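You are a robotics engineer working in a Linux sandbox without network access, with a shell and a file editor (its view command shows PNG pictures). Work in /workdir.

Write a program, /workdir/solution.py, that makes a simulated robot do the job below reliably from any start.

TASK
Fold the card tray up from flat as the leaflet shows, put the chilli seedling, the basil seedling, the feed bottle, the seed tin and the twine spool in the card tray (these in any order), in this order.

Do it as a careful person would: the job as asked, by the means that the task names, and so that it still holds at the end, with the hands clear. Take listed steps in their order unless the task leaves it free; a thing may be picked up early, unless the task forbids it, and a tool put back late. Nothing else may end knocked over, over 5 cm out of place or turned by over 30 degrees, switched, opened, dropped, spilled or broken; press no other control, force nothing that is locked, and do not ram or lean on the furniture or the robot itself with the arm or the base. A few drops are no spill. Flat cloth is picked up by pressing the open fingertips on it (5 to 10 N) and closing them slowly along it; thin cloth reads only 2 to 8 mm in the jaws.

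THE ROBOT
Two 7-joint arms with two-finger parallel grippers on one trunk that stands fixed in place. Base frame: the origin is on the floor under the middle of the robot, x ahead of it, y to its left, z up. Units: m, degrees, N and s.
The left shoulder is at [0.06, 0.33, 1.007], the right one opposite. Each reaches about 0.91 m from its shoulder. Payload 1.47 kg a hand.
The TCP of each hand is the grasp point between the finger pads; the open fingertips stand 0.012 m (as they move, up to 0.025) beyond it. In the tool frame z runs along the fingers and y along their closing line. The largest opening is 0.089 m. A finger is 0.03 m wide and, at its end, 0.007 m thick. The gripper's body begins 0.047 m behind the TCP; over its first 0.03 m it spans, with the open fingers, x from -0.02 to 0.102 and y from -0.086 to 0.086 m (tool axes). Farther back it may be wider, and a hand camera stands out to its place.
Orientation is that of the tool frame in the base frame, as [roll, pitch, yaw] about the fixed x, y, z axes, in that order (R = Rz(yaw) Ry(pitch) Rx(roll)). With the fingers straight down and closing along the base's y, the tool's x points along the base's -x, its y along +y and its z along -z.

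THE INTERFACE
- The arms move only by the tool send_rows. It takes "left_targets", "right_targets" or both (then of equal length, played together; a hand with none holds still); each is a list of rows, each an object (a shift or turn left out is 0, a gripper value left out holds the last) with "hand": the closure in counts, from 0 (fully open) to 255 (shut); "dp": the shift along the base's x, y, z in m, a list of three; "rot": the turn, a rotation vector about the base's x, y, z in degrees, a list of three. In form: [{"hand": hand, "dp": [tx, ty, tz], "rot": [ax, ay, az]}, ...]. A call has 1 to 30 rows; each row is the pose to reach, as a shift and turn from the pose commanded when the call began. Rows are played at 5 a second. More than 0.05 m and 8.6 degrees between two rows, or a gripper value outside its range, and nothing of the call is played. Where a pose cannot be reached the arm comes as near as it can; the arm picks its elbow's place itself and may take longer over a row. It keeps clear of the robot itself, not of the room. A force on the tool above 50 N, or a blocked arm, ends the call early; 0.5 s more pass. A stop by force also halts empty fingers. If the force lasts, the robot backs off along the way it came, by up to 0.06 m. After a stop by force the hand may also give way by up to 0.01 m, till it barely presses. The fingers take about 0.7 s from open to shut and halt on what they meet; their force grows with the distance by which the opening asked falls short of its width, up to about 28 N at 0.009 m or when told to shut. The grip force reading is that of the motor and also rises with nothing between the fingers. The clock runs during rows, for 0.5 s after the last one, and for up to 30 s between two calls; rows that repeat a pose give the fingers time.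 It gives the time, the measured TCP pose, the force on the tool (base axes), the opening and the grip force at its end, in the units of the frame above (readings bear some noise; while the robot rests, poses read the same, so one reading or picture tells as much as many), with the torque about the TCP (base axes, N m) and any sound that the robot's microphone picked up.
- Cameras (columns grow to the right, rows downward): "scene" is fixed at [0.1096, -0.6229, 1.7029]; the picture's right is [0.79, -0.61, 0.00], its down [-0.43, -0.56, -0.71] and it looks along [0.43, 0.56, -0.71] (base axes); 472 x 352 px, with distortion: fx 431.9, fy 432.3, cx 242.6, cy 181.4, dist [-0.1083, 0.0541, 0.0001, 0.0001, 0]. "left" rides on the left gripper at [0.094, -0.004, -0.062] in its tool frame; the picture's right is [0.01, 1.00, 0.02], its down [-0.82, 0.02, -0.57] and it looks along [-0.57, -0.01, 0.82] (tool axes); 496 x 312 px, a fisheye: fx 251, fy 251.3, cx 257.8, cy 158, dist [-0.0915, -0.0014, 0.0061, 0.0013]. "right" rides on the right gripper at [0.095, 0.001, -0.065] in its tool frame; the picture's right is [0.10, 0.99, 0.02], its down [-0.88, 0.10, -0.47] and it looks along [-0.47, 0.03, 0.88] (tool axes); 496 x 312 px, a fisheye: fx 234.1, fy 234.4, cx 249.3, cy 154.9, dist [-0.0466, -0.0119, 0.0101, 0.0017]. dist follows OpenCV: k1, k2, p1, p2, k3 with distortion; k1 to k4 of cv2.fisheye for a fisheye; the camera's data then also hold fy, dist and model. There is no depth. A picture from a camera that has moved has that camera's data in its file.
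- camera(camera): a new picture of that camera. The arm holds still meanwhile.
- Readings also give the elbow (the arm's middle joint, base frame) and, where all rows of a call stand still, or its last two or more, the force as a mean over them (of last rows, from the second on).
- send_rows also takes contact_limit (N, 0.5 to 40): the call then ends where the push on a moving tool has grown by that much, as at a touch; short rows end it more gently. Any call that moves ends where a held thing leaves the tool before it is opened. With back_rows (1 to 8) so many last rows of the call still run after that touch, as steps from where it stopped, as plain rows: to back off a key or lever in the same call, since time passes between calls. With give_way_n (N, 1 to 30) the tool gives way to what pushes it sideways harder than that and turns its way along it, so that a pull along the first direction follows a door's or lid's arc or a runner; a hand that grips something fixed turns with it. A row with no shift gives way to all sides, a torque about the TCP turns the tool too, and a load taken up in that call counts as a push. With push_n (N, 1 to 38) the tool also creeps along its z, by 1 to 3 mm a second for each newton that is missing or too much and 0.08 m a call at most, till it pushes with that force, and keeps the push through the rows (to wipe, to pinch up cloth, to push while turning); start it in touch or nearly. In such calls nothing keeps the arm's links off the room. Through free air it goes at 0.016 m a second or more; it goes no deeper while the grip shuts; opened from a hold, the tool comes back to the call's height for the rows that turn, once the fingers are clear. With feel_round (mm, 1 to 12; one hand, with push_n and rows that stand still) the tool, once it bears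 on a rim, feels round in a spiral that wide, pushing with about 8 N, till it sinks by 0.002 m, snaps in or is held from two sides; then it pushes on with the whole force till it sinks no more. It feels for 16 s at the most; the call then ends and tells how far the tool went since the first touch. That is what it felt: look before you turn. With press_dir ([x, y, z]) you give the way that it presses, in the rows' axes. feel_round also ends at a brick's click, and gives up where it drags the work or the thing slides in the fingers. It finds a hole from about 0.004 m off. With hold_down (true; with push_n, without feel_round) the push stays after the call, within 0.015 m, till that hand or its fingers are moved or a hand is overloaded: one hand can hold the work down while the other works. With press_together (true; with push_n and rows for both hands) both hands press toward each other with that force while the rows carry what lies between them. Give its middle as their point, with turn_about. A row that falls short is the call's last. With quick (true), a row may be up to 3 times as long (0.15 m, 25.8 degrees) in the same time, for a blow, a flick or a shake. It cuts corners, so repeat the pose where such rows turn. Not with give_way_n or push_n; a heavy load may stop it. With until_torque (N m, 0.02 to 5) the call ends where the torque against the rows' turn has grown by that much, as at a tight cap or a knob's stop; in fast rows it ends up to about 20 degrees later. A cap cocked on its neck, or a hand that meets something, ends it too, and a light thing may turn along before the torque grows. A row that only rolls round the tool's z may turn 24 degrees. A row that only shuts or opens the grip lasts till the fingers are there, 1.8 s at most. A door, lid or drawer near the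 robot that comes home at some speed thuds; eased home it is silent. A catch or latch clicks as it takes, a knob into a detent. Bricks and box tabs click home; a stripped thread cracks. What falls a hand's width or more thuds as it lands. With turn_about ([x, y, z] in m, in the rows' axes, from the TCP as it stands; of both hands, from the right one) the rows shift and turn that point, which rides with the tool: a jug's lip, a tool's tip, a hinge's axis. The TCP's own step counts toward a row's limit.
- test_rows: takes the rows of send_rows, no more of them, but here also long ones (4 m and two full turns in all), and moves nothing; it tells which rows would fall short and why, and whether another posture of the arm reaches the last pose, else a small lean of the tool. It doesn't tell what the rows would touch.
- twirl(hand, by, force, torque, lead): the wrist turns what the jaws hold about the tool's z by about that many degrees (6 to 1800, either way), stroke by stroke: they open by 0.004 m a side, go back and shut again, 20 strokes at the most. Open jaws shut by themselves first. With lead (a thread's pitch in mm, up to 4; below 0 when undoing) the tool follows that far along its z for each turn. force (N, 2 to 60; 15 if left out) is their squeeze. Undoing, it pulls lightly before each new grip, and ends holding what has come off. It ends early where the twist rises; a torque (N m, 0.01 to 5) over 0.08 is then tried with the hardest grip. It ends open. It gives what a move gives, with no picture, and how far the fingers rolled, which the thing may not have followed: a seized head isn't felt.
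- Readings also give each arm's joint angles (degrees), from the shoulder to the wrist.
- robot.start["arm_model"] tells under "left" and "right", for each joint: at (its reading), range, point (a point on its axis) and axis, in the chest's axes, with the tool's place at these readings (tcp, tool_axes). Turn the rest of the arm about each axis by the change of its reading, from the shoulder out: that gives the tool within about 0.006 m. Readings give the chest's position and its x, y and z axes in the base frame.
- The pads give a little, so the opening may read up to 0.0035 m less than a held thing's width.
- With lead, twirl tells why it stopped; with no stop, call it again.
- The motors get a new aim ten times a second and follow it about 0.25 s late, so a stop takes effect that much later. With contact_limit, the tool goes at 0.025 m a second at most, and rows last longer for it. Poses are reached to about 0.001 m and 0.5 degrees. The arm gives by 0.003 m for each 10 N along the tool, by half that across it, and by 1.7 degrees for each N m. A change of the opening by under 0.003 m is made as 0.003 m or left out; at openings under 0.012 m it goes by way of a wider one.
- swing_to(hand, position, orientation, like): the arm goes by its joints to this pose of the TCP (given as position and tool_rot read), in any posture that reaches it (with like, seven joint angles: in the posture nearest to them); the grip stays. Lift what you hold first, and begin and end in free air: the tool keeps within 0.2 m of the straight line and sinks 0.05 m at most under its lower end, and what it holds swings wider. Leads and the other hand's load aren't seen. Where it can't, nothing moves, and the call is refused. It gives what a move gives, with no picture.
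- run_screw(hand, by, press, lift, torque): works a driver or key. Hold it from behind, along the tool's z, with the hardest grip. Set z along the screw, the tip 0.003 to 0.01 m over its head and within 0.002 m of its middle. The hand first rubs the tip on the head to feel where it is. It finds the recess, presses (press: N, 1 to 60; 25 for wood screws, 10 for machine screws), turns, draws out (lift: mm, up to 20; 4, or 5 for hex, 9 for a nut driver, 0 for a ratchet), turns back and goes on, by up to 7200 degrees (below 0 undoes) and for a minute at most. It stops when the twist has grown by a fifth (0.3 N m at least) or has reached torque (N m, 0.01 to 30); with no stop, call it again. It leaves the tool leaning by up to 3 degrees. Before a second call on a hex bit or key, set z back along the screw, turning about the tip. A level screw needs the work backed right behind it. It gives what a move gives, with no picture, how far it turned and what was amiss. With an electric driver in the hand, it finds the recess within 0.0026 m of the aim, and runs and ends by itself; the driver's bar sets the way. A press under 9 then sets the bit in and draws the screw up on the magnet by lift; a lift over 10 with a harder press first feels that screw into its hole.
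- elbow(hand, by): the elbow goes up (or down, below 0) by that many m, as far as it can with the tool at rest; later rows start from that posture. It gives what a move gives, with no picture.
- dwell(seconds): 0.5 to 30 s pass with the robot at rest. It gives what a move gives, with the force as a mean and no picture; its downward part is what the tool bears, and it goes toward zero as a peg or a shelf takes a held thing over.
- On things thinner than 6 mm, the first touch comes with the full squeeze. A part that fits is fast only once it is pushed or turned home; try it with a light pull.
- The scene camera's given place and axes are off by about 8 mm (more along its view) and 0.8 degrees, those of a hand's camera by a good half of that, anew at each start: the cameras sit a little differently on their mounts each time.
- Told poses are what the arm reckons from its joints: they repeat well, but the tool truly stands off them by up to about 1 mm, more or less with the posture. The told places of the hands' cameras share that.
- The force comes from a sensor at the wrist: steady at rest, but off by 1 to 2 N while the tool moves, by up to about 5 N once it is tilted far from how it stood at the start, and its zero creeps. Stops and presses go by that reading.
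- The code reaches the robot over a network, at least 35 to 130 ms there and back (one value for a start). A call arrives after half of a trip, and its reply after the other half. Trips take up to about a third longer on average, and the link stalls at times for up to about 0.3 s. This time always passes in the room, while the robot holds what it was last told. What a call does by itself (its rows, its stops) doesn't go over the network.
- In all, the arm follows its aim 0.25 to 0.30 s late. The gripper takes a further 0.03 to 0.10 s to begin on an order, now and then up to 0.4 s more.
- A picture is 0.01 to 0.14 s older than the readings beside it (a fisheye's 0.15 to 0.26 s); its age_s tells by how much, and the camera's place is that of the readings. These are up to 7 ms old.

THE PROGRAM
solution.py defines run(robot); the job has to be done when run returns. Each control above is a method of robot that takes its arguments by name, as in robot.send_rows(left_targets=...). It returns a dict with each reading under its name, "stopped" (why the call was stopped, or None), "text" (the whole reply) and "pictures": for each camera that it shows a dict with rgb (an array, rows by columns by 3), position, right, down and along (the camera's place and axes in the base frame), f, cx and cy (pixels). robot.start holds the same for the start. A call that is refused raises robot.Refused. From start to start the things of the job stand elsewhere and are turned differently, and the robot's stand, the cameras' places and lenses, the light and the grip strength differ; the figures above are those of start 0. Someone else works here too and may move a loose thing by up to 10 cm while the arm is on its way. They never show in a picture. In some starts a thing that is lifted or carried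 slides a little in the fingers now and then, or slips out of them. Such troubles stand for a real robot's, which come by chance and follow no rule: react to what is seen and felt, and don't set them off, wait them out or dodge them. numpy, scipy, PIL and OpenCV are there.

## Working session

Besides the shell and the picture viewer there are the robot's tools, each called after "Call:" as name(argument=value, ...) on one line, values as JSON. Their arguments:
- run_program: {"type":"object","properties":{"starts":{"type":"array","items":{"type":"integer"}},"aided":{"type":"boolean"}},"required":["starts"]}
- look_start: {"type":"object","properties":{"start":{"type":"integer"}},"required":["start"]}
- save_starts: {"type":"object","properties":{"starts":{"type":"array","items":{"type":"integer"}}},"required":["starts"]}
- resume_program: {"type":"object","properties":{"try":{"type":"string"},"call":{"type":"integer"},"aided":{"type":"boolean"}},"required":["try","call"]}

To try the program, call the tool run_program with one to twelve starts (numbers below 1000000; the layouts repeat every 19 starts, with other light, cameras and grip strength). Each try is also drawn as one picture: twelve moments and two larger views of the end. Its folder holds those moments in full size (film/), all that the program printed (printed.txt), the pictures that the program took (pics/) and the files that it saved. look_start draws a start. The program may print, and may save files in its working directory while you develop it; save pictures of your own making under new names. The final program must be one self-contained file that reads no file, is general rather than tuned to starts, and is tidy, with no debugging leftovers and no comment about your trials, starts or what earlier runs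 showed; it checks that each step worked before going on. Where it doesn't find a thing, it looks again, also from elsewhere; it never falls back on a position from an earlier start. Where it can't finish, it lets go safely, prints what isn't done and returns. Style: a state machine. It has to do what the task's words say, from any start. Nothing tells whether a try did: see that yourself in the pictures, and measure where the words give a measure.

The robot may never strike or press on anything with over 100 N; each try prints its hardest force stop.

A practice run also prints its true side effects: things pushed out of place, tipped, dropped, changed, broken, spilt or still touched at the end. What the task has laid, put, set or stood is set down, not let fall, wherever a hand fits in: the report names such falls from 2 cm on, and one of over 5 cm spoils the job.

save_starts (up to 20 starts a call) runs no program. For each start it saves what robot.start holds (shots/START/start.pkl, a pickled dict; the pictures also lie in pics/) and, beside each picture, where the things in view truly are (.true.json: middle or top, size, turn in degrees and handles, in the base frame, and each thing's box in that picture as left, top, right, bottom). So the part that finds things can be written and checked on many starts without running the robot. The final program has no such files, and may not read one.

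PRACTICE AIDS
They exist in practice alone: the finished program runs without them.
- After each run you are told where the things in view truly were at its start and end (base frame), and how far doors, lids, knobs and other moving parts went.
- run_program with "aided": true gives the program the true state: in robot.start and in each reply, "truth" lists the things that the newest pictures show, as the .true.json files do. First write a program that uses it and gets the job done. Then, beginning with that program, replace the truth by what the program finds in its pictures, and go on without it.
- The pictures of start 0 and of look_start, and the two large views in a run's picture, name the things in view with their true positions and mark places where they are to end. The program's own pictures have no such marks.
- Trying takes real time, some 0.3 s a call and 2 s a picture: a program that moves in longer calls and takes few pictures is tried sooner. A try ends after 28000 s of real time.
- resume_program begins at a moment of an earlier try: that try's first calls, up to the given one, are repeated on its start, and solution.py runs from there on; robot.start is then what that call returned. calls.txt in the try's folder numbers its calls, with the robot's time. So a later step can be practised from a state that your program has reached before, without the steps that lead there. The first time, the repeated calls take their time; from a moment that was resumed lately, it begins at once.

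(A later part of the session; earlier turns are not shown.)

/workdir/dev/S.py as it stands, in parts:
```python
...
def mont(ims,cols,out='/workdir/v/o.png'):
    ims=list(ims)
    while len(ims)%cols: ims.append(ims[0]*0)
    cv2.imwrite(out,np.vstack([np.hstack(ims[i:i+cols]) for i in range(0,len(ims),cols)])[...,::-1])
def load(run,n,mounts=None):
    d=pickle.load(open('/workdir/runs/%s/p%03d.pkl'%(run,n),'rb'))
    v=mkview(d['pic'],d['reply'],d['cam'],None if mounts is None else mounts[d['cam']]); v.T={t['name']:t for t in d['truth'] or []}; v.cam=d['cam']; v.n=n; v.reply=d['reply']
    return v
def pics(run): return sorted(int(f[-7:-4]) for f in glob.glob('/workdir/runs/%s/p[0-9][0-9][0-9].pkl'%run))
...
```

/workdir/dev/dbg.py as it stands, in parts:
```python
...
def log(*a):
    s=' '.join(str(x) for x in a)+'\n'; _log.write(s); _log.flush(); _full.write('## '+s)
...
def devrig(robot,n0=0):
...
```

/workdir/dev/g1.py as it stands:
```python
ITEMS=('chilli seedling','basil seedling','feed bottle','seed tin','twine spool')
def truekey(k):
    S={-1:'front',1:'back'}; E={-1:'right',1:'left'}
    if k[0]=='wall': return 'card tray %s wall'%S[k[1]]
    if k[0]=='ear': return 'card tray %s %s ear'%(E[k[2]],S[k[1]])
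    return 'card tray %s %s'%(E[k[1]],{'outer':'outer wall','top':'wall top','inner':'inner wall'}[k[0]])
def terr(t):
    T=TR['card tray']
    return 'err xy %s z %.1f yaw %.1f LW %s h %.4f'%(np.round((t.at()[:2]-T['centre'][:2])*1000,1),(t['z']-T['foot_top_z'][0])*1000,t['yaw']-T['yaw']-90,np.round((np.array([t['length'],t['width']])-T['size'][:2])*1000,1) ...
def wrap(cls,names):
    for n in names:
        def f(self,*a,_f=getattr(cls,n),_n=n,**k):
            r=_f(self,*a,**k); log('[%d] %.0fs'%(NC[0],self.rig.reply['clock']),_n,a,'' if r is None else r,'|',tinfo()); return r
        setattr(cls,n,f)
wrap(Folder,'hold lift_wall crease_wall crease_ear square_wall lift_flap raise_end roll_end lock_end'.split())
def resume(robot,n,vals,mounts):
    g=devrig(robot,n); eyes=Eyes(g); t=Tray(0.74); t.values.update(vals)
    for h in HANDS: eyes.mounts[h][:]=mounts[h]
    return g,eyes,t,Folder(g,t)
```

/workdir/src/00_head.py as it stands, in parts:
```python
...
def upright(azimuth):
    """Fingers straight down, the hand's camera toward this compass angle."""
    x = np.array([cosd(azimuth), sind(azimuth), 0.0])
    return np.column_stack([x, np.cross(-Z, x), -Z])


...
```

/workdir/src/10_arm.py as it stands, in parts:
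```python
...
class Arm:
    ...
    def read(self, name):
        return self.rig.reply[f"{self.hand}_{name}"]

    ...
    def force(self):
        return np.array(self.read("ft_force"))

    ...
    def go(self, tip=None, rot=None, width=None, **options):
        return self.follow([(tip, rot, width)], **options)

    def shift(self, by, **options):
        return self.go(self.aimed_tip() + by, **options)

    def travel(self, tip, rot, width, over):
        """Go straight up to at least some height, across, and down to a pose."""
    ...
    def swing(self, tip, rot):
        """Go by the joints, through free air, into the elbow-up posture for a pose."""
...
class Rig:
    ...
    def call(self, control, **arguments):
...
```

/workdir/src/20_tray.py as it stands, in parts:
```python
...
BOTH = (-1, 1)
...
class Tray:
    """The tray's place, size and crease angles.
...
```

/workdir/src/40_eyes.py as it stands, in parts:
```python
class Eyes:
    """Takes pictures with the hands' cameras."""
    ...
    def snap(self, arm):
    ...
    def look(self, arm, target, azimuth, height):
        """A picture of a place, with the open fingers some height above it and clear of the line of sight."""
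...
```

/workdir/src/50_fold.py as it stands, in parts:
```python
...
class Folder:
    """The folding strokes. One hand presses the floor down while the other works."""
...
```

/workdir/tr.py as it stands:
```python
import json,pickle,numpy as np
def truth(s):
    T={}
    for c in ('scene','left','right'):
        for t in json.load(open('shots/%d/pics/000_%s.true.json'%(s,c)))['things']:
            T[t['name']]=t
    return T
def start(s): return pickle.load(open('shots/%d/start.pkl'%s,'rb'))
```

Call:
run_program(starts=[0,1,2,4,5,8,10,13], aided=true)

```text
start 0: the program ran to its end; ended at 58 s after 40 calls; force stops 0; side effects: order chilli broken; picture: runs/031_start0/film.png
truly, at the start (base frame, m): card tray middle [0.674, 0.212, 0.742], turned -115.0 degrees; chilli seedling middle [0.533, -0.104, 0.788], turned -71.0 degrees; card tray inside top [0.677, 0.211, 0.743], turned -115.0 degrees; basil seedling middle [0.546, -0.194, 0.788], turned -173.0 degrees; feed bottle middle [0.67, -0.109, 0.787], turned 93.0 degrees; seed tin middle [0.594, -0.126, 0.768], turned -28.0 degrees; twine spool middle [0.62, -0.201, 0.774], turned 152.0 degrees; card tray right front ear middle [0.532, 0.122, 0.742], turned to 0.0 degrees (shut 90.0, open 0.0); card tray front wall middle [0.59, 0.251, 0.742], turned to 0.0 degrees (shut 90.0, open 0.0); card tray right outer wall middle [0.614, 0.081, 0.742], turned to 0.0 degrees (shut 90.0, open 0.0); card tray right wall top middle [0.601, 0.053, 0.742], turned to 0.0 degrees (shut 90.0, open 0.0); card tray right inner wall middle [0.588, 0.026, 0.742], turned to 0.0 degrees (shut 90.0, open 0.0); card tray right back ear middle [0.697, 0.046, 0.742], turned to 0.0 degrees (shut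 90.0, open 0.0); seed cloth middle [0.708, -0.396, 0.765], its own corners [[0.617, -0.353, 0.754], [0.682, -0.398, 0.741], [0.794, -0.435, 0.741], [0.711, -0.355, 0.779]], 14% lying open; card tray left front ear middle [0.651, 0.379, 0.742], turned to 0.0 degrees (shut 90.0, open 0.0); card tray back wall middle [0.758, 0.174, 0.742], turned to 0.0 degrees (shut 90.0, open 0.0)
truly, at the end (base frame, m): card tray middle [0.674, 0.212, 0.742], turned -115.0 degrees; chilli seedling middle [0.534, -0.108, 0.788], turned -72.0 degrees; card tray inside top [0.677, 0.211, 0.743], turned -115.0 degrees; basil seedling middle [0.546, -0.194, 0.788], turned -173.0 degrees; feed bottle middle [0.67, -0.109, 0.787], turned 93.0 degrees; seed tin middle [0.594, -0.126, 0.768], turned -28.0 degrees; twine spool middle [0.62, -0.201, 0.774], turned 152.0 degrees; parts board middle [0.589, -0.152, 0.744], turned -93.0 degrees; seed cloth middle [0.708, -0.396, 0.765], its own corners [[0.617, -0.353, 0.754], [0.682, -0.398, 0.741], [0.794, -0.435, 0.741], [0.711, -0.355, 0.779]], 14% lying open; card tray right inner wall middle [0.588, 0.026, 0.742], turned to 0.0 degrees (shut 90.0, open 0.0); card tray right wall top middle [0.601, 0.053, 0.742], turned to 0.0 degrees (shut 90.0, open 0.0); card tray right back ear middle [0.697, 0.046, 0.742], turned to 0.0 degrees (shut 90.0, open 0.0); card tray right outer wall middle [0.614, 0.081, 0.742], turned to 0.0 degrees (shut 90.0, open 0.0); card tray front wall middle [0.59, 0.251, 0.742], turned to 0.0 degrees (shut 90.0, open 0.0); card tray right front ear middle [0.532, 0.122, 0.742], turned to 0.0 degrees (shut 90.0, open 0.0); card tray left front ear middle [0.651, 0.379, 0.742], turned to 0.0 degrees (shut 90.0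, open 0.0)
truly, parts that move: card tray right front ear turns from 90 (shut) to 0 (open) degrees: 0 at the start, 0 to 0 on the way, 0 at the end; card tray front wall turns from 90 (shut) to 0 (open) degrees: 0 at the start, 0 to 0 on the way, 0 at the end; card tray right outer wall turns from 90 (shut) to 0 (open) degrees: 0 at the start, 0 to 0 on the way, 0 at the end; card tray right wall top turns from 90 (shut) to 0 (open) degrees: 0 at the start, 0 to 0 on the way, 0 at the end; card tray right inner wall turns from 90 (shut) to 0 (open) degrees: 0 at the start, 0 to 0 on the way, 0 at the end; card tray right back ear turns from 90 (shut) to 0 (open) degrees: 0 at the start, 0 to 0 on the way, 0 at the end; card tray left front ear turns from 90 (shut) to 0 (open) degrees: 0 at the start, 0 to 0 on the way, 0 at the end; card tray back wall turns from 90 (shut) to 0 (open) degrees: 0 at the start, 0 to 0 on the way, 0 at the end

start 1: the program ran to its end; ended at 57 s after 40 calls; force stops 0; side effects: order chilli broken; picture: runs/031_start1/film.png
truly, at the start (base frame, m): card tray middle [0.554, 0.18, 0.74], turned -68.0 degrees; chilli seedling middle [0.469, -0.092, 0.785], turned 103.0 degrees; card tray inside top [0.558, 0.182, 0.741], turned -68.0 degrees; basil seedling middle [0.483, -0.175, 0.785], turned 5.0 degrees; feed bottle middle [0.627, -0.139, 0.787], turned -99.0 degrees; seed tin middle [0.551, -0.114, 0.767], turned 89.0 degrees; twine spool middle [0.555, -0.198, 0.772], turned -76.0 degrees; card tray front wall middle [0.463, 0.144, 0.74], turned to 0.0 degrees (shut 90.0, open 0.0); parts board middle [0.527, -0.145, 0.743], turned -106.0 degrees; card tray left front ear middle [0.414,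 0.272, 0.74], turned to 0.0 degrees (shut 90.0, open 0.0); card tray left outer wall middle [0.505, 0.305, 0.74], turned to 0.0 degrees (shut 90.0, open 0.0); card tray left wall top middle [0.494, 0.332, 0.74], turned to 0.0 degrees (shut 90.0, open 0.0); card tray right front ear middle [0.514, 0.018, 0.74], turned to 0.0 degrees (shut 90.0, open 0.0); card tray left inner wall middle [0.483, 0.359, 0.74], turned to 0.0 degrees (shut 90.0, open 0.0); card tray right outer wall middle [0.603, 0.055, 0.74], turned to 0.0 degrees (shut 90.0, open 0.0); card tray back wall middle [0.645, 0.216, 0.74], turned to 0.0 degrees (shut 90.0, open 0.0)
truly, at the end (base frame, m): card tray middle [0.554, 0.18, 0.74], turned -68.0 degrees; chilli seedling middle [0.47, -0.092, 0.785], turned 103.0 degrees; card tray inside top [0.558, 0.182, 0.741], turned -68.0 degrees; basil seedling middle [0.483, -0.175, 0.785], turned 5.0 degrees; feed bottle middle [0.627, -0.139, 0.787], turned -99.0 degrees; seed tin middle [0.551, -0.114, 0.767], turned 89.0 degrees; twine spool middle [0.555, -0.198, 0.772], turned -76.0 degrees; parts board middle [0.527, -0.145, 0.743], turned -106.0 degrees; card tray right inner wall middle [0.624, 0.001, 0.74], turned to 0.0 degrees (shut 90.0, open 0.0); seed cloth middle [0.673, -0.396, 0.763], its own corners [[0.581, -0.354, 0.752], [0.646, -0.398, 0.739], [0.759, -0.434, 0.739], [0.675, -0.355, 0.777]], 14% lying open; card tray right front ear middle [0.514, 0.018, 0.74], turned to 0.0 degrees (shut 90.0, open 0.0); card tray right wall top middle [0.614, 0.028, 0.74], turned to 0.0 degrees (shut 90.0, open 0.0); card tray right outer wall middle [0.603, 0.055, 0.74], turned to 0.0 degrees (shut 90.0, open 0.0); card tray left front ear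 middle [0.414, 0.272, 0.74], turned to 0.0 degrees (shut 90.0, open 0.0); card tray left outer wall middle [0.505, 0.305, 0.74], turned to 0.0 degrees (shut 90.0, open 0.0); card tray left wall top middle [0.494, 0.332, 0.74], turned to 0.0 degrees (shut 90.0, open 0.0)
truly, parts that move: card tray front wall turns from 90 (shut) to 0 (open) degrees: 0 at the start, 0 to 0 on the way, 0 at the end; card tray left front ear turns from 90 (shut) to 0 (open) degrees: 0 at the start, 0 to 0 on the way, 0 at the end; card tray left outer wall turns from 90 (shut) to 0 (open) degrees: 0 at the start, 0 to 0 on the way, 0 at the end; card tray left wall top turns from 90 (shut) to 0 (open) degrees: 0 at the start, 0 to 0 on the way, 0 at the end; card tray right front ear turns from 90 (shut) to 0 (open) degrees: 0 at the start, 0 to 0 on the way, 0 at the end; card tray left inner wall turns from 90 (shut) to 0 (open) degrees: 0 at the start, 0 to 0 on the way, 0 at the end; card tray right outer wall turns from 90 (shut) to 0 (open) degrees: 0 at the start, 0 to 0 on the way, 0 at the end; card tray back wall turns from 90 (shut) to 0 (open) degrees: 0 at the start, 0 to 0 on the way, 0 at the end

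start 2: the program ran to its end; ended at 59 s after 40 calls; force stops 0; side effects: order chilli broken; picture: runs/031_start2/film.png
truly, at the start (base frame, m): card tray middle [0.44, 0.212, 0.735], turned -54.0 degrees; chilli seedling middle [0.353, -0.123, 0.778], turned -8.0 degrees; card tray inside top [0.444, 0.214, 0.736], turned -54.0 degrees; basil seedling middle [0.399, -0.187, 0.778], turned -19.0 degrees; feed bottle middle [0.503, -0.124, 0.777], turned 19.0 degrees; seed tin middle [0.438, -0.13, 0.761], turned -41.0 degrees; twine spool middle [0.485, -0.197, 0.765], turned -76.0 degrees; parts board middle [0.432, -0.153, 0.737], turned -93.0 degrees; card tray right front ear middle [0.443, 0.047, 0.735], turned to 0.0 degrees (shut 90.0, open 0.0); card tray front wall middle [0.363, 0.155, 0.735], turned to 0.0 degrees (shut 90.0, open 0.0); card tray back wall middle [0.518, 0.268, 0.735], turned to 0.0 degrees (shut 90.0, open 0.0); card tray right outer wall middle [0.521, 0.1, 0.735], turned to 0.0 degrees (shut 90.0, open 0.0); card tray right inner wall middle [0.558, 0.049, 0.735], turned to 0.0 degrees (shut 90.0, open 0.0); card tray left outer wall middle [0.36, 0.323, 0.735], turned to 0.0 degrees (shut 90.0, open 0.0); card tray right wall top middle [0.54, 0.074, 0.735], turned to 0.0 degrees (shut 90.0, open 0.0); card tray left front ear middle [0.285, 0.265, 0.735], turned to 0.0 degrees (shut 90.0, open 0.0)
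truly, at the end (base frame, m): card tray middle [0.44, 0.212, 0.735], turned -54.0 degrees; chilli seedling middle [0.353, -0.124, 0.778], turned -8.0 degrees; card tray inside top [0.444, 0.214, 0.736], turned -54.0 degrees; basil seedling middle [0.399, -0.187, 0.778], turned -19.0 degrees; feed bottle middle [0.503, -0.124, 0.777], turned 19.0 degrees; seed tin middle [0.438, -0.13, 0.761], turned -41.0 degrees; twine spool middle [0.485, -0.197, 0.765], turned -76.0 degrees; parts board middle [0.432, -0.153, 0.737], turned -93.0 degrees; seed cloth middle [0.627, -0.365, 0.758], its own corners [[0.529, -0.341, 0.747], [0.602, -0.373, 0.734], [0.719, -0.387, 0.734], [0.622, -0.325, 0.771]], 14% lying open; card tray right front ear middle [0.443, 0.047, 0.735], turned to 0.0 degrees (shut 90.0, open 0.0); card tray right inner wall middle [0.558, 0.049, 0.735], turned to 0.0 degrees (shut 90.0, open 0.0); card tray right wall top middle [0.54, 0.074, 0.735], turned to 0.0 degrees (shut 90.0, open 0.0); card tray right outer wall middle [0.521, 0.1, 0.735], turned to 0.0 degrees (shut 90.0, open 0.0); card tray back wall middle [0.518, 0.268, 0.735], turned to 0.0 degrees (shut 90.0, open 0.0); card tray left back ear middle [0.438, 0.376, 0.735], turned to 0.0 degrees (shut 90.0, open 0.0); card tray left outer wall middle [0.36, 0.323, 0.735], turned to 0.0 degrees (shut 90.0, open 0.0)
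truly, parts that move: card tray right front ear turns from 90 (shut) to 0 (open) degrees: 0 at the start, 0 to 0 on the way, 0 at the end; card tray front wall turns from 90 (shut) to 0 (open) degrees: 0 at the start, 0 to 0 on the way, 0 at the end; card tray back wall turns from 90 (shut) to 0 (open) degrees: 0 at the start, 0 to 0 on the way, 0 at the end; card tray right outer wall turns from 90 (shut) to 0 (open) degrees: 0 at the start, 0 to 0 on the way, 0 at the end; card tray right inner wall turns from 90 (shut) to 0 (open) degrees: 0 at the start, 0 to 0 on the way, 0 at the end; card tray left outer wall turns from 90 (shut) to 0 (open) degrees: 0 at the start, 0 to 0 on the way, 0 at the end; card tray right wall top turns from 90 (shut) to 0 (open) degrees: 0 at the start, 0 to 0 on the way, 0 at the end; card tray left front ear turns from 90 (shut) to 0 (open) degrees: 0 at the start, 0 to 0 on the way, 0 at the end

start 4: the program ran to its end; ended at 56 s after 40 calls; force stops 0; side effects: order chilli broken; picture: runs/031_start4/film.png
truly, at the start (base frame, m): card tray middle [0.411, 0.266, 0.74], turned -101.0 degrees; chilli seedling middle [0.387, -0.046, 0.787], turned 64.0 degrees; card tray inside top [0.414, 0.265, 0.741], turned -101.0 degrees; basil seedling middle [0.395, -0.137, 0.787], turned -162.0 degrees; feed bottle middle [0.545, -0.084, 0.784], turned -9.0 degrees; seed tin middle [0.463, -0.075, 0.768], turned 158.0 degrees; twine spool middle [0.493, -0.156, 0.769], turned -109.0 degrees; parts board middle [0.449, -0.099, 0.742], turned -103.0 degrees; card tray back wall middle [0.496, 0.249, 0.74], turned to -0.0 degrees (shut 90.0, open 0.0); card tray left outer wall middle [0.437, 0.398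, 0.74], turned to 0.0 degrees (shut 90.0, open 0.0); card tray left back ear middle [0.52, 0.38, 0.74], turned to 0.0 degrees (shut 90.0, open 0.0); card tray front wall middle [0.326, 0.282, 0.74], turned to -0.0 degrees (shut 90.0, open 0.0); card tray left wall top middle [0.442, 0.427, 0.74], turned to -0.0 degrees (shut 90.0, open 0.0); card tray left front ear middle [0.353, 0.412, 0.74], turned to -0.0 degrees (shut 90.0, open 0.0); card tray left inner wall middle [0.448, 0.455, 0.74], turned to -0.0 degrees (shut 90.0, open 0.0); card tray right outer wall middle [0.385, 0.133, 0.74], turned to 0.0 degrees (shut 90.0, open 0.0)
truly, at the end (base frame, m): card tray middle [0.411, 0.266, 0.74], turned -101.0 degrees; chilli seedling middle [0.387, -0.048, 0.787], turned 64.0 degrees; card tray inside top [0.414, 0.265, 0.741], turned -101.0 degrees; basil seedling middle [0.396, -0.137, 0.787], turned -162.0 degrees; feed bottle middle [0.545, -0.084, 0.784], turned -9.0 degrees; seed tin middle [0.463, -0.075, 0.768], turned 158.0 degrees; twine spool middle [0.493, -0.156, 0.769], turned -109.0 degrees; parts board middle [0.449, -0.099, 0.742], turned -103.0 degrees; seed cloth middle [0.659, -0.299, 0.762], its own corners [[0.559, -0.289, 0.752], [0.635, -0.31, 0.739], [0.753, -0.308, 0.739], [0.648, -0.26, 0.776]], 14% lying open; card tray right inner wall middle [0.375, 0.076, 0.74], turned to -0.0 degrees (shut 90.0, open 0.0); card tray right back ear middle [0.469, 0.119, 0.74], turned to -0.0 degrees (shut 90.0, open 0.0); card tray right wall top middle [0.38, 0.104, 0.74], turned to -0.0 degrees (shut 90.0, open 0.0); card tray back wall middle [0.496, 0.249, 0.74], turned to -0.0 degrees (shut 90.0, open 0.0); card tray right outer wall middle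 [0.385, 0.133, 0.74], turned to 0.0 degrees (shut 90.0, open 0.0); card tray left outer wall middle [0.437, 0.398, 0.74], turned to 0.0 degrees (shut 90.0, open 0.0); card tray left back ear middle [0.52, 0.38, 0.74], turned to 0.0 degrees (shut 90.0, open 0.0)
truly, parts that move: card tray back wall turns from 90 (shut) to 0 (open) degrees: -0 at the start, -0 to -0 on the way, -0 at the end; card tray left outer wall turns from 90 (shut) to 0 (open) degrees: 0 at the start, 0 to 0 on the way, 0 at the end; card tray left back ear turns from 90 (shut) to 0 (open) degrees: 0 at the start, 0 to 0 on the way, 0 at the end; card tray front wall turns from 90 (shut) to 0 (open) degrees: -0 at the start, -0 to -0 on the way, -0 at the end; card tray left wall top turns from 90 (shut) to 0 (open) degrees: -0 at the start, -0 to -0 on the way, -0 at the end; card tray left front ear turns from 90 (shut) to 0 (open) degrees: -0 at the start, -0 to -0 on the way, -0 at the end; card tray left inner wall turns from 90 (shut) to 0 (open) degrees: -0 at the start, -0 to -0 on the way, -0 at the end; card tray right outer wall turns from 90 (shut) to 0 (open) degrees: 0 at the start, 0 to 0 on the way, 0 at the end

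start 5: the program ran to its end; ended at 59 s after 40 calls; force stops 0; side effects: order chilli broken; picture: runs/031_start5/film.png
truly, at the start (base frame, m): card tray middle [0.66, 0.167, 0.737], turned -101.0 degrees; chilli seedling middle [0.426, -0.117, 0.784], turned 152.0 degrees; card tray inside top [0.664, 0.166, 0.739], turned -101.0 degrees; basil seedling middle [0.448, -0.182, 0.784], turned -86.0 degrees; feed bottle middle [0.591, -0.119, 0.784], turned 26.0 degrees; seed tin middle [0.519, -0.107, 0.764], turned 78.0 degrees; twine spool middle [0.553, -0.185, 0.769], turned -135.0 degrees; parts board middle [0.501, -0.144, 0.74], turned -94.0 degrees; card tray front wall middle [0.567, 0.184, 0.737], turned to 0.0 degrees (shut 90.0, open 0.0); card tray right front ear middle [0.543, 0.045, 0.737], turned to 0.0 degrees (shut 90.0, open 0.0); seed cloth middle [0.641, -0.407, 0.76], its own corners [[0.55, -0.364, 0.75], [0.615, -0.409, 0.737], [0.726, -0.447, 0.737], [0.644, -0.366, 0.774]], 14% lying open; card tray right inner wall middle [0.623, -0.032, 0.737], turned to 0.0 degrees (shut 90.0, open 0.0); card tray left front ear middle [0.595, 0.323, 0.737], turned to 0.0 degrees (shut 90.0, open 0.0); card tray right outer wall middle [0.634, 0.027, 0.737], turned to 0.0 degrees (shut 90.0, open 0.0); card tray right wall top middle [0.629, -0.003, 0.737], turned to 0.0 degrees (shut 90.0, open 0.0); card tray left outer wall middle [0.686, 0.306, 0.737], turned to 0.0 degrees (shut 90.0, open 0.0)
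truly, at the end (base frame, m): card tray middle [0.66, 0.167, 0.737], turned -101.0 degrees; chilli seedling middle [0.425, -0.125, 0.784], turned 152.0 degrees; card tray inside top [0.664, 0.166, 0.739], turned -101.0 degrees; basil seedling middle [0.446, -0.183, 0.784], turned -75.0 degrees; feed bottle middle [0.591, -0.119, 0.784], turned 26.0 degrees; seed tin middle [0.519, -0.107, 0.764], turned 78.0 degrees; twine spool middle [0.553, -0.185, 0.769], turned -135.0 degrees; parts board middle [0.501, -0.144, 0.74], turned -94.0 degrees; card tray right inner wall middle [0.623, -0.032, 0.737], turned to 0.0 degrees (shut 90.0, open 0.0); card tray right wall top middle [0.629, -0.003, 0.737], turned to 0.0 degrees (shut 90.0, open 0.0); seed cloth middle [0.641, -0.407, 0.76], its own corners [[0.55, -0.364, 0.75], [0.615, -0.409, 0.737], [0.726, -0.447, 0.737], [0.644, -0.366, 0.774]], 14% lying open; card tray right outer wall middle [0.634, 0.027, 0.737], turned to 0.0 degrees (shut 90.0, open 0.0); card tray right front ear middle [0.543, 0.045, 0.737], turned to 0.0 degrees (shut 90.0, open 0.0); card tray right back ear middle [0.726, 0.01, 0.737], turned to 0.0 degrees (shut 90.0, open 0.0); card tray left front ear middle [0.595, 0.323, 0.737], turned to 0.0 degrees (shut 90.0, open 0.0); card tray front wall middle [0.567, 0.184, 0.737], turned to 0.0 degrees (shut 90.0, open 0.0)
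truly, parts that move: card tray front wall turns from 90 (shut) to 0 (open) degrees: 0 at the start, 0 to 0 on the way, 0 at the end; card tray right front ear turns from 90 (shut) to 0 (open) degrees: 0 at the start, 0 to 0 on the way, 0 at the end; card tray right inner wall turns from 90 (shut) to 0 (open) degrees: 0 at the start, 0 to 0 on the way, 0 at the end; card tray left front ear turns from 90 (shut) to 0 (open) degrees: 0 at the start, 0 to 0 on the way, 0 at the end; card tray right outer wall turns from 90 (shut) to 0 (open) degrees: 0 at the start, 0 to 0 on the way, 0 at the end; card tray right wall top turns from 90 (shut) to 0 (open) degrees: 0 at the start, 0 to 0 on the way, 0 at the end; card tray left outer wall turns from 90 (shut) to 0 (open) degrees: 0 at the start, 0 to 0 on the way, 0 at the end; card tray left wall top turns from 90 (shut) to 0 (open) degrees: 0 at the start, 0 to 0 on the way, 0 at the end

start 8: the program ran to its end; ended at 58 s after 40 calls; force stops 0; side effects: order chilli broken; picture: runs/031_start8/film.png
truly, at the start (base frame, m): card tray middle [0.506, 0.206, 0.735], turned -90.0 degrees; chilli seedling middle [0.479, -0.139, 0.779], turned 141.0 degrees; card tray inside top [0.51, 0.206, 0.737], turned -90.0 degrees; basil seedling middle [0.512, -0.209, 0.779], turned 135.0 degrees; feed bottle middle [0.617, -0.101, 0.781], turned -22.0 degrees; seed tin middle [0.547, -0.115, 0.762], turned 144.0 degrees; twine spool middle [0.586, -0.198, 0.765], turned -144.0 degrees; card tray front wall middle [0.405, 0.205, 0.735], turned to 0.0 degrees (shut 90.0, open 0.0); parts board middle [0.548, -0.161, 0.738], turned -81.0 degrees; card tray left front ear middle [0.405, 0.34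, 0.735], turned to 0.0 degrees (shut 90.0, open 0.0); card tray right front ear middle [0.407, 0.071, 0.735], turned to 0.0 degrees (shut 90.0, open 0.0); card tray right inner wall middle [0.507, 0.011, 0.735], turned to 0.0 degrees (shut 90.0, open 0.0); card tray left outer wall middle [0.505, 0.34, 0.735], turned to 0.0 degrees (shut 90.0, open 0.0); card tray right outer wall middle [0.507, 0.073, 0.735], turned to 0.0 degrees (shut 90.0, open 0.0); card tray right wall top middle [0.507, 0.041, 0.735], turned to 0.0 degrees (shut 90.0, open 0.0); card tray left wall top middle [0.505, 0.371, 0.735], turned to 0.0 degrees (shut 90.0, open 0.0)
truly, at the end (base frame, m): card tray middle [0.506, 0.206, 0.735], turned -90.0 degrees; chilli seedling middle [0.48, -0.138, 0.779], turned 141.0 degrees; card tray inside top [0.51, 0.206, 0.737], turned -90.0 degrees; basil seedling middle [0.512, -0.209, 0.779], turned 135.0 degrees; feed bottle middle [0.617, -0.101, 0.781], turned -22.0 degrees; seed tin middle [0.547, -0.115, 0.762], turned 144.0 degrees; twine spool middle [0.586, -0.198, 0.765], turned -144.0 degrees; parts board middle [0.548, -0.161, 0.738], turned -81.0 degrees; seed cloth middle [0.775, -0.33, 0.758], its own corners [[0.674, -0.327, 0.748], [0.751, -0.343, 0.735], [0.869, -0.333, 0.735], [0.761, -0.292, 0.772]], 14% lying open; card tray right inner wall middle [0.507, 0.011, 0.735], turned to 0.0 degrees (shut 90.0, open 0.0); card tray right wall top middle [0.507, 0.041, 0.735], turned to 0.0 degrees (shut 90.0, open 0.0); card tray right back ear middle [0.606, 0.072, 0.735], turned to 0.0 degrees (shut 90.0, open 0.0); card tray right outer wall middle [0.507, 0.073, 0.735], turned to 0.0 degrees (shut 90.0, open 0.0); card tray left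 front ear middle [0.405, 0.34, 0.735], turned to 0.0 degrees (shut 90.0, open 0.0); card tray left outer wall middle [0.505, 0.34, 0.735], turned to 0.0 degrees (shut 90.0, open 0.0); card tray front wall middle [0.405, 0.205, 0.735], turned to 0.0 degrees (shut 90.0, open 0.0)
truly, parts that move: card tray front wall turns from 90 (shut) to 0 (open) degrees: 0 at the start, 0 to 0 on the way, 0 at the end; card tray left front ear turns from 90 (shut) to 0 (open) degrees: 0 at the start, 0 to 0 on the way, 0 at the end; card tray right front ear turns from 90 (shut) to 0 (open) degrees: 0 at the start, 0 to 0 on the way, 0 at the end; card tray right inner wall turns from 90 (shut) to 0 (open) degrees: 0 at the start, 0 to 0 on the way, 0 at the end; card tray left outer wall turns from 90 (shut) to 0 (open) degrees: 0 at the start, 0 to 0 on the way, 0 at the end; card tray right outer wall turns from 90 (shut) to 0 (open) degrees: 0 at the start, 0 to 0 on the way, 0 at the end; card tray right wall top turns from 90 (shut) to 0 (open) degrees: 0 at the start, 0 to 0 on the way, 0 at the end; card tray left wall top turns from 90 (shut) to 0 (open) degrees: 0 at the start, 0 to 0 on the way, 0 at the end

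start 10: the program ran to its end; ended at 57 s after 40 calls; force stops 0; side effects: order chilli broken; picture: runs/031_start10/film.png
truly, at the start (base frame, m): card tray middle [0.405, 0.165, 0.741], turned -84.0 degrees; chilli seedling middle [0.342, -0.158, 0.783], turned -104.0 degrees; card tray inside top [0.409, 0.165, 0.743], turned -84.0 degrees; basil seedling middle [0.407, -0.219, 0.783], turned -70.0 degrees; feed bottle middle [0.479, -0.102, 0.785], turned 145.0 degrees; seed tin middle [0.433, -0.132, 0.769], turned -50.0 degrees; twine spool middle [0.489, -0.196, 0.773], turned -172.0 degrees; parts board middle [0.425, -0.165, 0.744], turned -76.0 degrees; card tray back wall middle [0.501, 0.176, 0.741], turned to 0.0 degrees (shut 90.0, open 0.0); card tray right inner wall middle [0.428, -0.042, 0.741], turned to 0.0 degrees (shut 90.0, open 0.0); card tray right outer wall middle [0.421, 0.018, 0.741], turned to 0.0 degrees (shut 90.0, open 0.0); card tray right back ear middle [0.517, 0.029, 0.741], turned to 0.0 degrees (shut 90.0, open 0.0); card tray right wall top middle [0.425, -0.012, 0.741], turned to 0.0 degrees (shut 90.0, open 0.0); card tray front wall middle [0.308, 0.154, 0.741], turned to 0.0 degrees (shut 90.0, open 0.0); card tray right front ear middle [0.326, 0.008, 0.741], turned to 0.0 degrees (shut 90.0, open 0.0); card tray left outer wall middle [0.388, 0.311, 0.741], turned to 0.0 degrees (shut 90.0, open 0.0)
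truly, at the end (base frame, m): card tray middle [0.405, 0.165, 0.741], turned -84.0 degrees; chilli seedling middle [0.341, -0.158, 0.783], turned -104.0 degrees; card tray inside top [0.409, 0.165, 0.743], turned -84.0 degrees; basil seedling middle [0.407, -0.219, 0.783], turned -70.0 degrees; feed bottle middle [0.479, -0.102, 0.785], turned 145.0 degrees; seed tin middle [0.433, -0.132, 0.769], turned -50.0 degrees; twine spool middle [0.489, -0.196, 0.773], turned -172.0 degrees; parts board middle [0.425, -0.165, 0.744], turned -76.0 degrees; card tray right inner wall middle [0.428, -0.042, 0.741], turned to 0.0 degrees (shut 90.0, open 0.0); card tray right wall top middle [0.425, -0.012, 0.741], turned to 0.0 degrees (shut 90.0, open 0.0); seed cloth middle [0.624, -0.38, 0.764], its own corners [[0.525, -0.357, 0.754], [0.599, -0.387, 0.741], [0.716, -0.4, 0.741], [0.618, -0.339, 0.778]], 14% lying open; card tray right outer wall middle [0.421, 0.018, 0.741], turned to 0.0 degrees (shut 90.0, open 0.0); card tray right back ear middle [0.517, 0.029, 0.741], turned to 0.0 degrees (shut 90.0, open 0.0); card tray right front ear middle [0.326, 0.008, 0.741], turned to 0.0 degrees (shut 90.0, open 0.0); card tray left back ear middle [0.483, 0.322, 0.741], turned to 0.0 degrees (shut 90.0, open 0.0); card tray left outer wall middle [0.388, 0.311, 0.741], turned to 0.0 degrees (shut 90.0, open 0.0)
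truly, parts that move: card tray back wall turns from 90 (shut) to 0 (open) degrees: 0 at the start, 0 to 0 on the way, 0 at the end; card tray right inner wall turns from 90 (shut) to 0 (open) degrees: 0 at the start, 0 to 0 on the way, 0 at the end; card tray right outer wall turns from 90 (shut) to 0 (open) degrees: 0 at the start, 0 to 0 on the way, 0 at the end; card tray right back ear turns from 90 (shut) to 0 (open) degrees: 0 at the start, 0 to 0 on the way, 0 at the end; card tray right wall top turns from 90 (shut) to 0 (open) degrees: 0 at the start, 0 to 0 on the way, 0 at the end; card tray front wall turns from 90 (shut) to 0 (open) degrees: 0 at the start, 0 to 0 on the way, 0 at the end; card tray right front ear turns from 90 (shut) to 0 (open) degrees: 0 at the start, 0 to 0 on the way, 0 at the end; card tray left outer wall turns from 90 (shut) to 0 (open) degrees: 0 at the start, 0 to 0 on the way, 0 at the end

start 13: the program ran to its end; ended at 55 s after 40 calls; force stops 0; side effects: order chilli broken; picture: runs/031_start13/film.png
truly, at the start (base frame, m): card tray middle [0.363, 0.24, 0.74], turned -112.0 degrees; chilli seedling middle [0.363, -0.068, 0.783], turned 40.0 degrees; card tray inside top [0.367, 0.238, 0.742], turned -112.0 degrees; basil seedling middle [0.4, -0.149, 0.783], turned 53.0 degrees; feed bottle middle [0.537, -0.066, 0.785], turned -114.0 degrees; seed tin middle [0.442, -0.082, 0.767], turned 41.0 degrees; twine spool middle [0.495, -0.152, 0.77], turned -29.0 degrees; parts board middle [0.448, -0.109, 0.743], turned -88.0 degrees; card tray back wall middle [0.454, 0.203, 0.74], turned to 0.0 degrees (shut 90.0, open 0.0); card tray left back ear middle [0.507, 0.335, 0.74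], turned to 0.0 degrees (shut 90.0, open 0.0); card tray left outer wall middle [0.418, 0.372, 0.74], turned to 0.0 degrees (shut 90.0, open 0.0); card tray left wall top middle [0.43, 0.401, 0.74], turned to 0.0 degrees (shut 90.0, open 0.0); card tray front wall middle [0.273, 0.278, 0.74], turned to 0.0 degrees (shut 90.0, open 0.0); card tray right back ear middle [0.398, 0.072, 0.74], turned to 0.0 degrees (shut 90.0, open 0.0); card tray right outer wall middle [0.309, 0.108, 0.74], turned to 0.0 degrees (shut 90.0, open 0.0); card tray left inner wall middle [0.441, 0.429, 0.74], turned to 0.0 degrees (shut 90.0, open 0.0)
truly, at the end (base frame, m): card tray middle [0.363, 0.24, 0.74], turned -112.0 degrees; chilli seedling middle [0.363, -0.068, 0.783], turned 40.0 degrees; card tray inside top [0.367, 0.238, 0.742], turned -112.0 degrees; basil seedling middle [0.4, -0.149, 0.783], turned 53.0 degrees; feed bottle middle [0.537, -0.066, 0.785], turned -114.0 degrees; seed tin middle [0.442, -0.082, 0.767], turned 41.0 degrees; twine spool middle [0.495, -0.152, 0.77], turned -29.0 degrees; parts board middle [0.448, -0.109, 0.743], turned -88.0 degrees; seed cloth middle [0.645, -0.301, 0.763], its own corners [[0.544, -0.288, 0.753], [0.62, -0.312, 0.74], [0.738, -0.313, 0.74], [0.635, -0.262, 0.777]], 14% lying open; card tray right back ear middle [0.398, 0.072, 0.74], turned to 0.0 degrees (shut 90.0, open 0.0); card tray right inner wall middle [0.285, 0.051, 0.74], turned to 0.0 degrees (shut 90.0, open 0.0); card tray back wall middle [0.454, 0.203, 0.74], turned to 0.0 degrees (shut 90.0, open 0.0); card tray left back ear middle [0.507, 0.335, 0.74], turned to 0.0 degrees (shut 90.0, open 0.0); card tray left outer wall middle [0.418, 0.372, 0.74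], turned to 0.0 degrees (shut 90.0, open 0.0); card tray right wall top middle [0.297, 0.079, 0.74], turned to 0.0 degrees (shut 90.0, open 0.0); card tray left wall top middle [0.43, 0.401, 0.74], turned to 0.0 degrees (shut 90.0, open 0.0)
truly, parts that move: card tray back wall turns from 90 (shut) to 0 (open) degrees: 0 at the start, 0 to 0 on the way, 0 at the end; card tray left back ear turns from 90 (shut) to 0 (open) degrees: 0 at the start, 0 to 0 on the way, 0 at the end; card tray left outer wall turns from 90 (shut) to 0 (open) degrees: 0 at the start, 0 to 0 on the way, 0 at the end; card tray left wall top turns from 90 (shut) to 0 (open) degrees: 0 at the start, 0 to 0 on the way, 0 at the end; card tray front wall turns from 90 (shut) to 0 (open) degrees: 0 at the start, 0 to 0 on the way, 0 at the end; card tray right back ear turns from 90 (shut) to 0 (open) degrees: 0 at the start, 0 to 0 on the way, 0 at the end; card tray right outer wall turns from 90 (shut) to 0 (open) degrees: 0 at the start, 0 to 0 on the way, 0 at the end; card tray left inner wall turns from 90 (shut) to 0 (open) degrees: 0 at the start, 0 to 0 on the way, 0 at the end
```

```bash
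cd /workdir && dev/lg 031_start1 260; cat runs/031_start1/printed.txt | head; cat > dev/t7.py <<'EOF'
from S import *
run=sys.argv[1]; ns=pics(run)
mont([load(run,n).rgb.astype('u1') for n in ns[:9]],3)
EOF
python3 dev/t7.py 031_start1
```

```text
chilli seedling [0.469, -0.092] [0.036, 0.037, 0.076] [0.747, 0.823] {'yaw': 103.0, 'tilt': 0}
[20] grip r [ 0.4681 -0.0922  0.7537] F [-0.1  0.1  0. ] w 0.0203 |  [0.554, 0.18] -68.0 t0
27.0
[22] up r [ 0.4688 -0.0917  0.8035] F [ 0.2  0.  -0.2] w 0.0133 |  [0.554, 0.18] -68.0 t0
basil seedling [0.483, -0.175] [0.036, 0.037, 0.076] [0.747, 0.823] {'yaw': 5.0, 'tilt': 0}
feed bottle [0.627, -0.139] [0.036, 0.036, 0.079] [0.747, 0.826] {'yaw': -99.0, 'tilt': 0}
seed tin [0.551, -0.114] [0.038, 0.038, 0.04] [0.747, 0.787] {'yaw': 89.0, 'tilt': 0}
twine spool [0.555, -0.198] [0.038, 0.038, 0.049] [0.747, 0.796] {'yaw': -76.0, 'tilt': 0}
```

View /workdir/v/o.png

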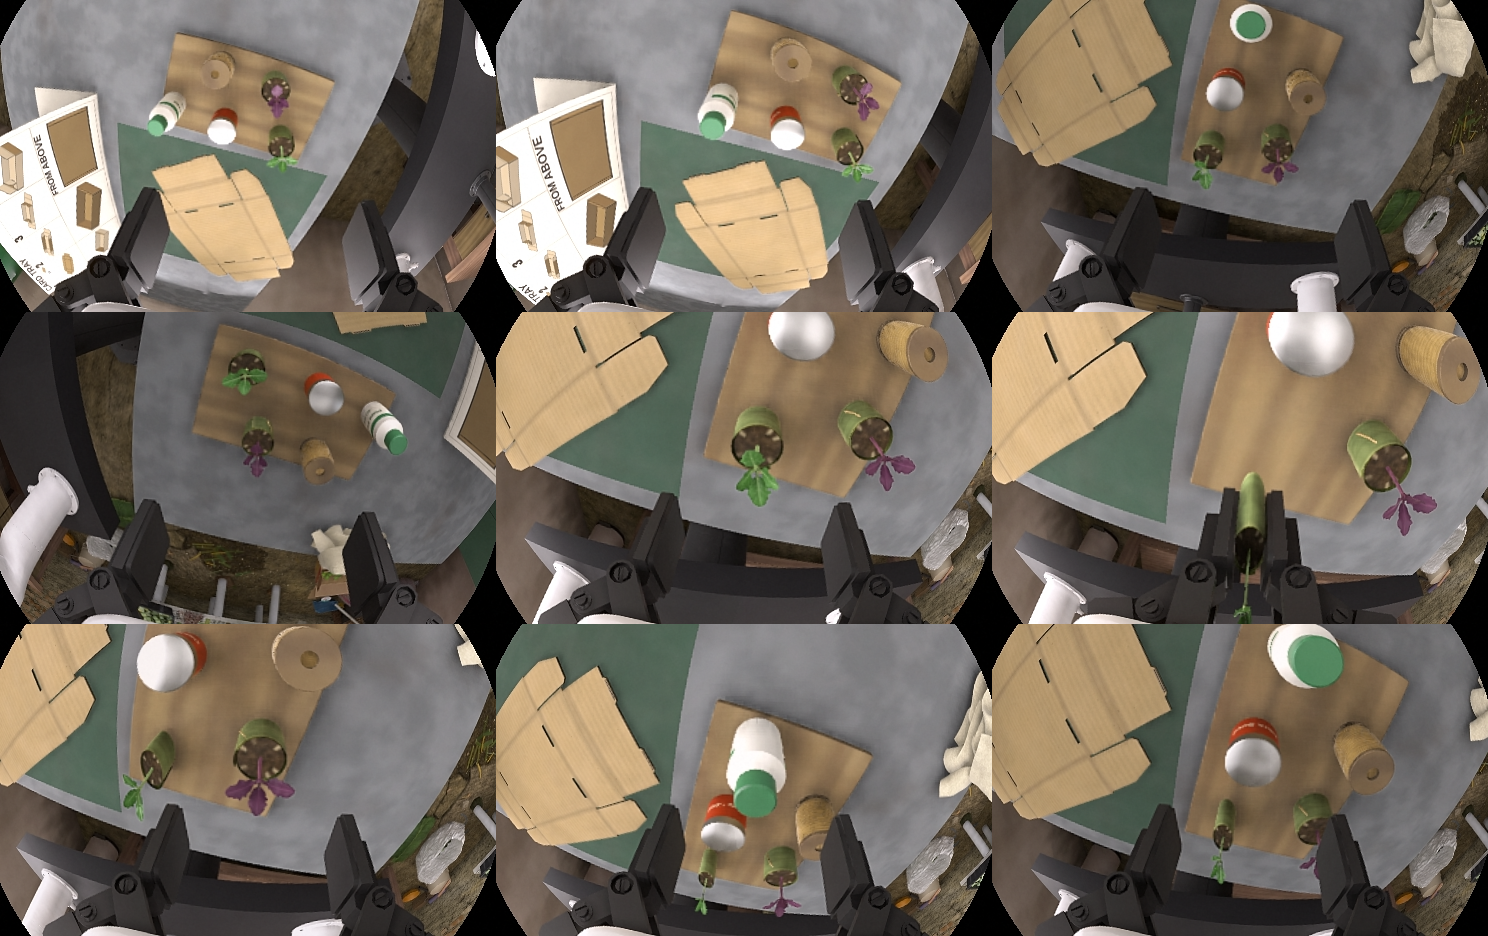

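```bash
cd /workdir && cat > dev/e13.py <<'EOF'
def run(robot):
  try:
    g=devrig(robot); l,r=g.left,g.right; eyes=Eyes(g); t=Tray(0.74); F=Folder(g,t)
    l.swing(np.array([0.45,0.28,1.04]),upright(90)); r.swing(np.array([0.42,-0.25,1.0]),upright(-90))
    eyes.look(r,np.array([0.5,-0.15,0.74]),-90,0.26)
    c=np.mean([TR[n]['centre'] for n in ITEMS],0); c[2]=0.75
    for az,d in ((-90,0.05),(0,0),(90,-0.05)): eyes.look(r,c+d*X,az,0.2)
    k={-134:0,-52:1,-127:2}[round(TR['card tray']['yaw'])]
    for n,mx in zip(ITEMS,[(3,4,3,3,3),(5,6,30,30,30),(8,10,6,6,6)][k]):
        T=TR[n]; log(n,T['size'],mx); d=T['size'][0]
        p=np.array(T['centre']); p[2]=T['foot_top_z'][0]
        O=np.array([TR[m]['centre'][:2] for m in ITEMS if m!=n])
        az=max(range(-80,81,10),key=lambda a:min(np.linalg.norm(O-(p+s*0.035*upright(a)[:,1])[:2],axis=1).min() for s in BOTH))
        r.travel(p+0.10*Z,upright(az),0.056,p[2]+0.1); eyes.snap(r)
        r.go(p+0.008*Z,step=0.015); out=[]
        for m in [*range(-2,min(mx,10)+1)]+[30]*(mx>10):
            r.go(width=d+0.008); r.go(width=d-m/1000); g.call('dwell',seconds=0.5); out.append('%d:%.1f/%.1fN'%(m,(d-r.read('width'))*1000,r.read('finger_force')))
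        log(' '.join(out)); f0=r.force()
        r.shift(0.05*Z,step=0.01); g.call('dwell',seconds=4); log('up w',r.read('width'),r.read('finger_force'),r.force()-f0); eyes.snap(r); log(TR[n]['foot_top_z'][0]-p[2],TR[n]['size'],TR[n]['tilt'])
        r.shift(-0.044*Z,step=0.01); r.shift(-0.01*Z,step=0.002,contact_limit=1.5); r.go(width=0.056); r.shift(0.1*Z); eyes.snap(r)
  except Exception: log(traceback.format_exc())
EOF
dev/mk dev/g1.py dev/e13.py
```

```text
(no output)
```

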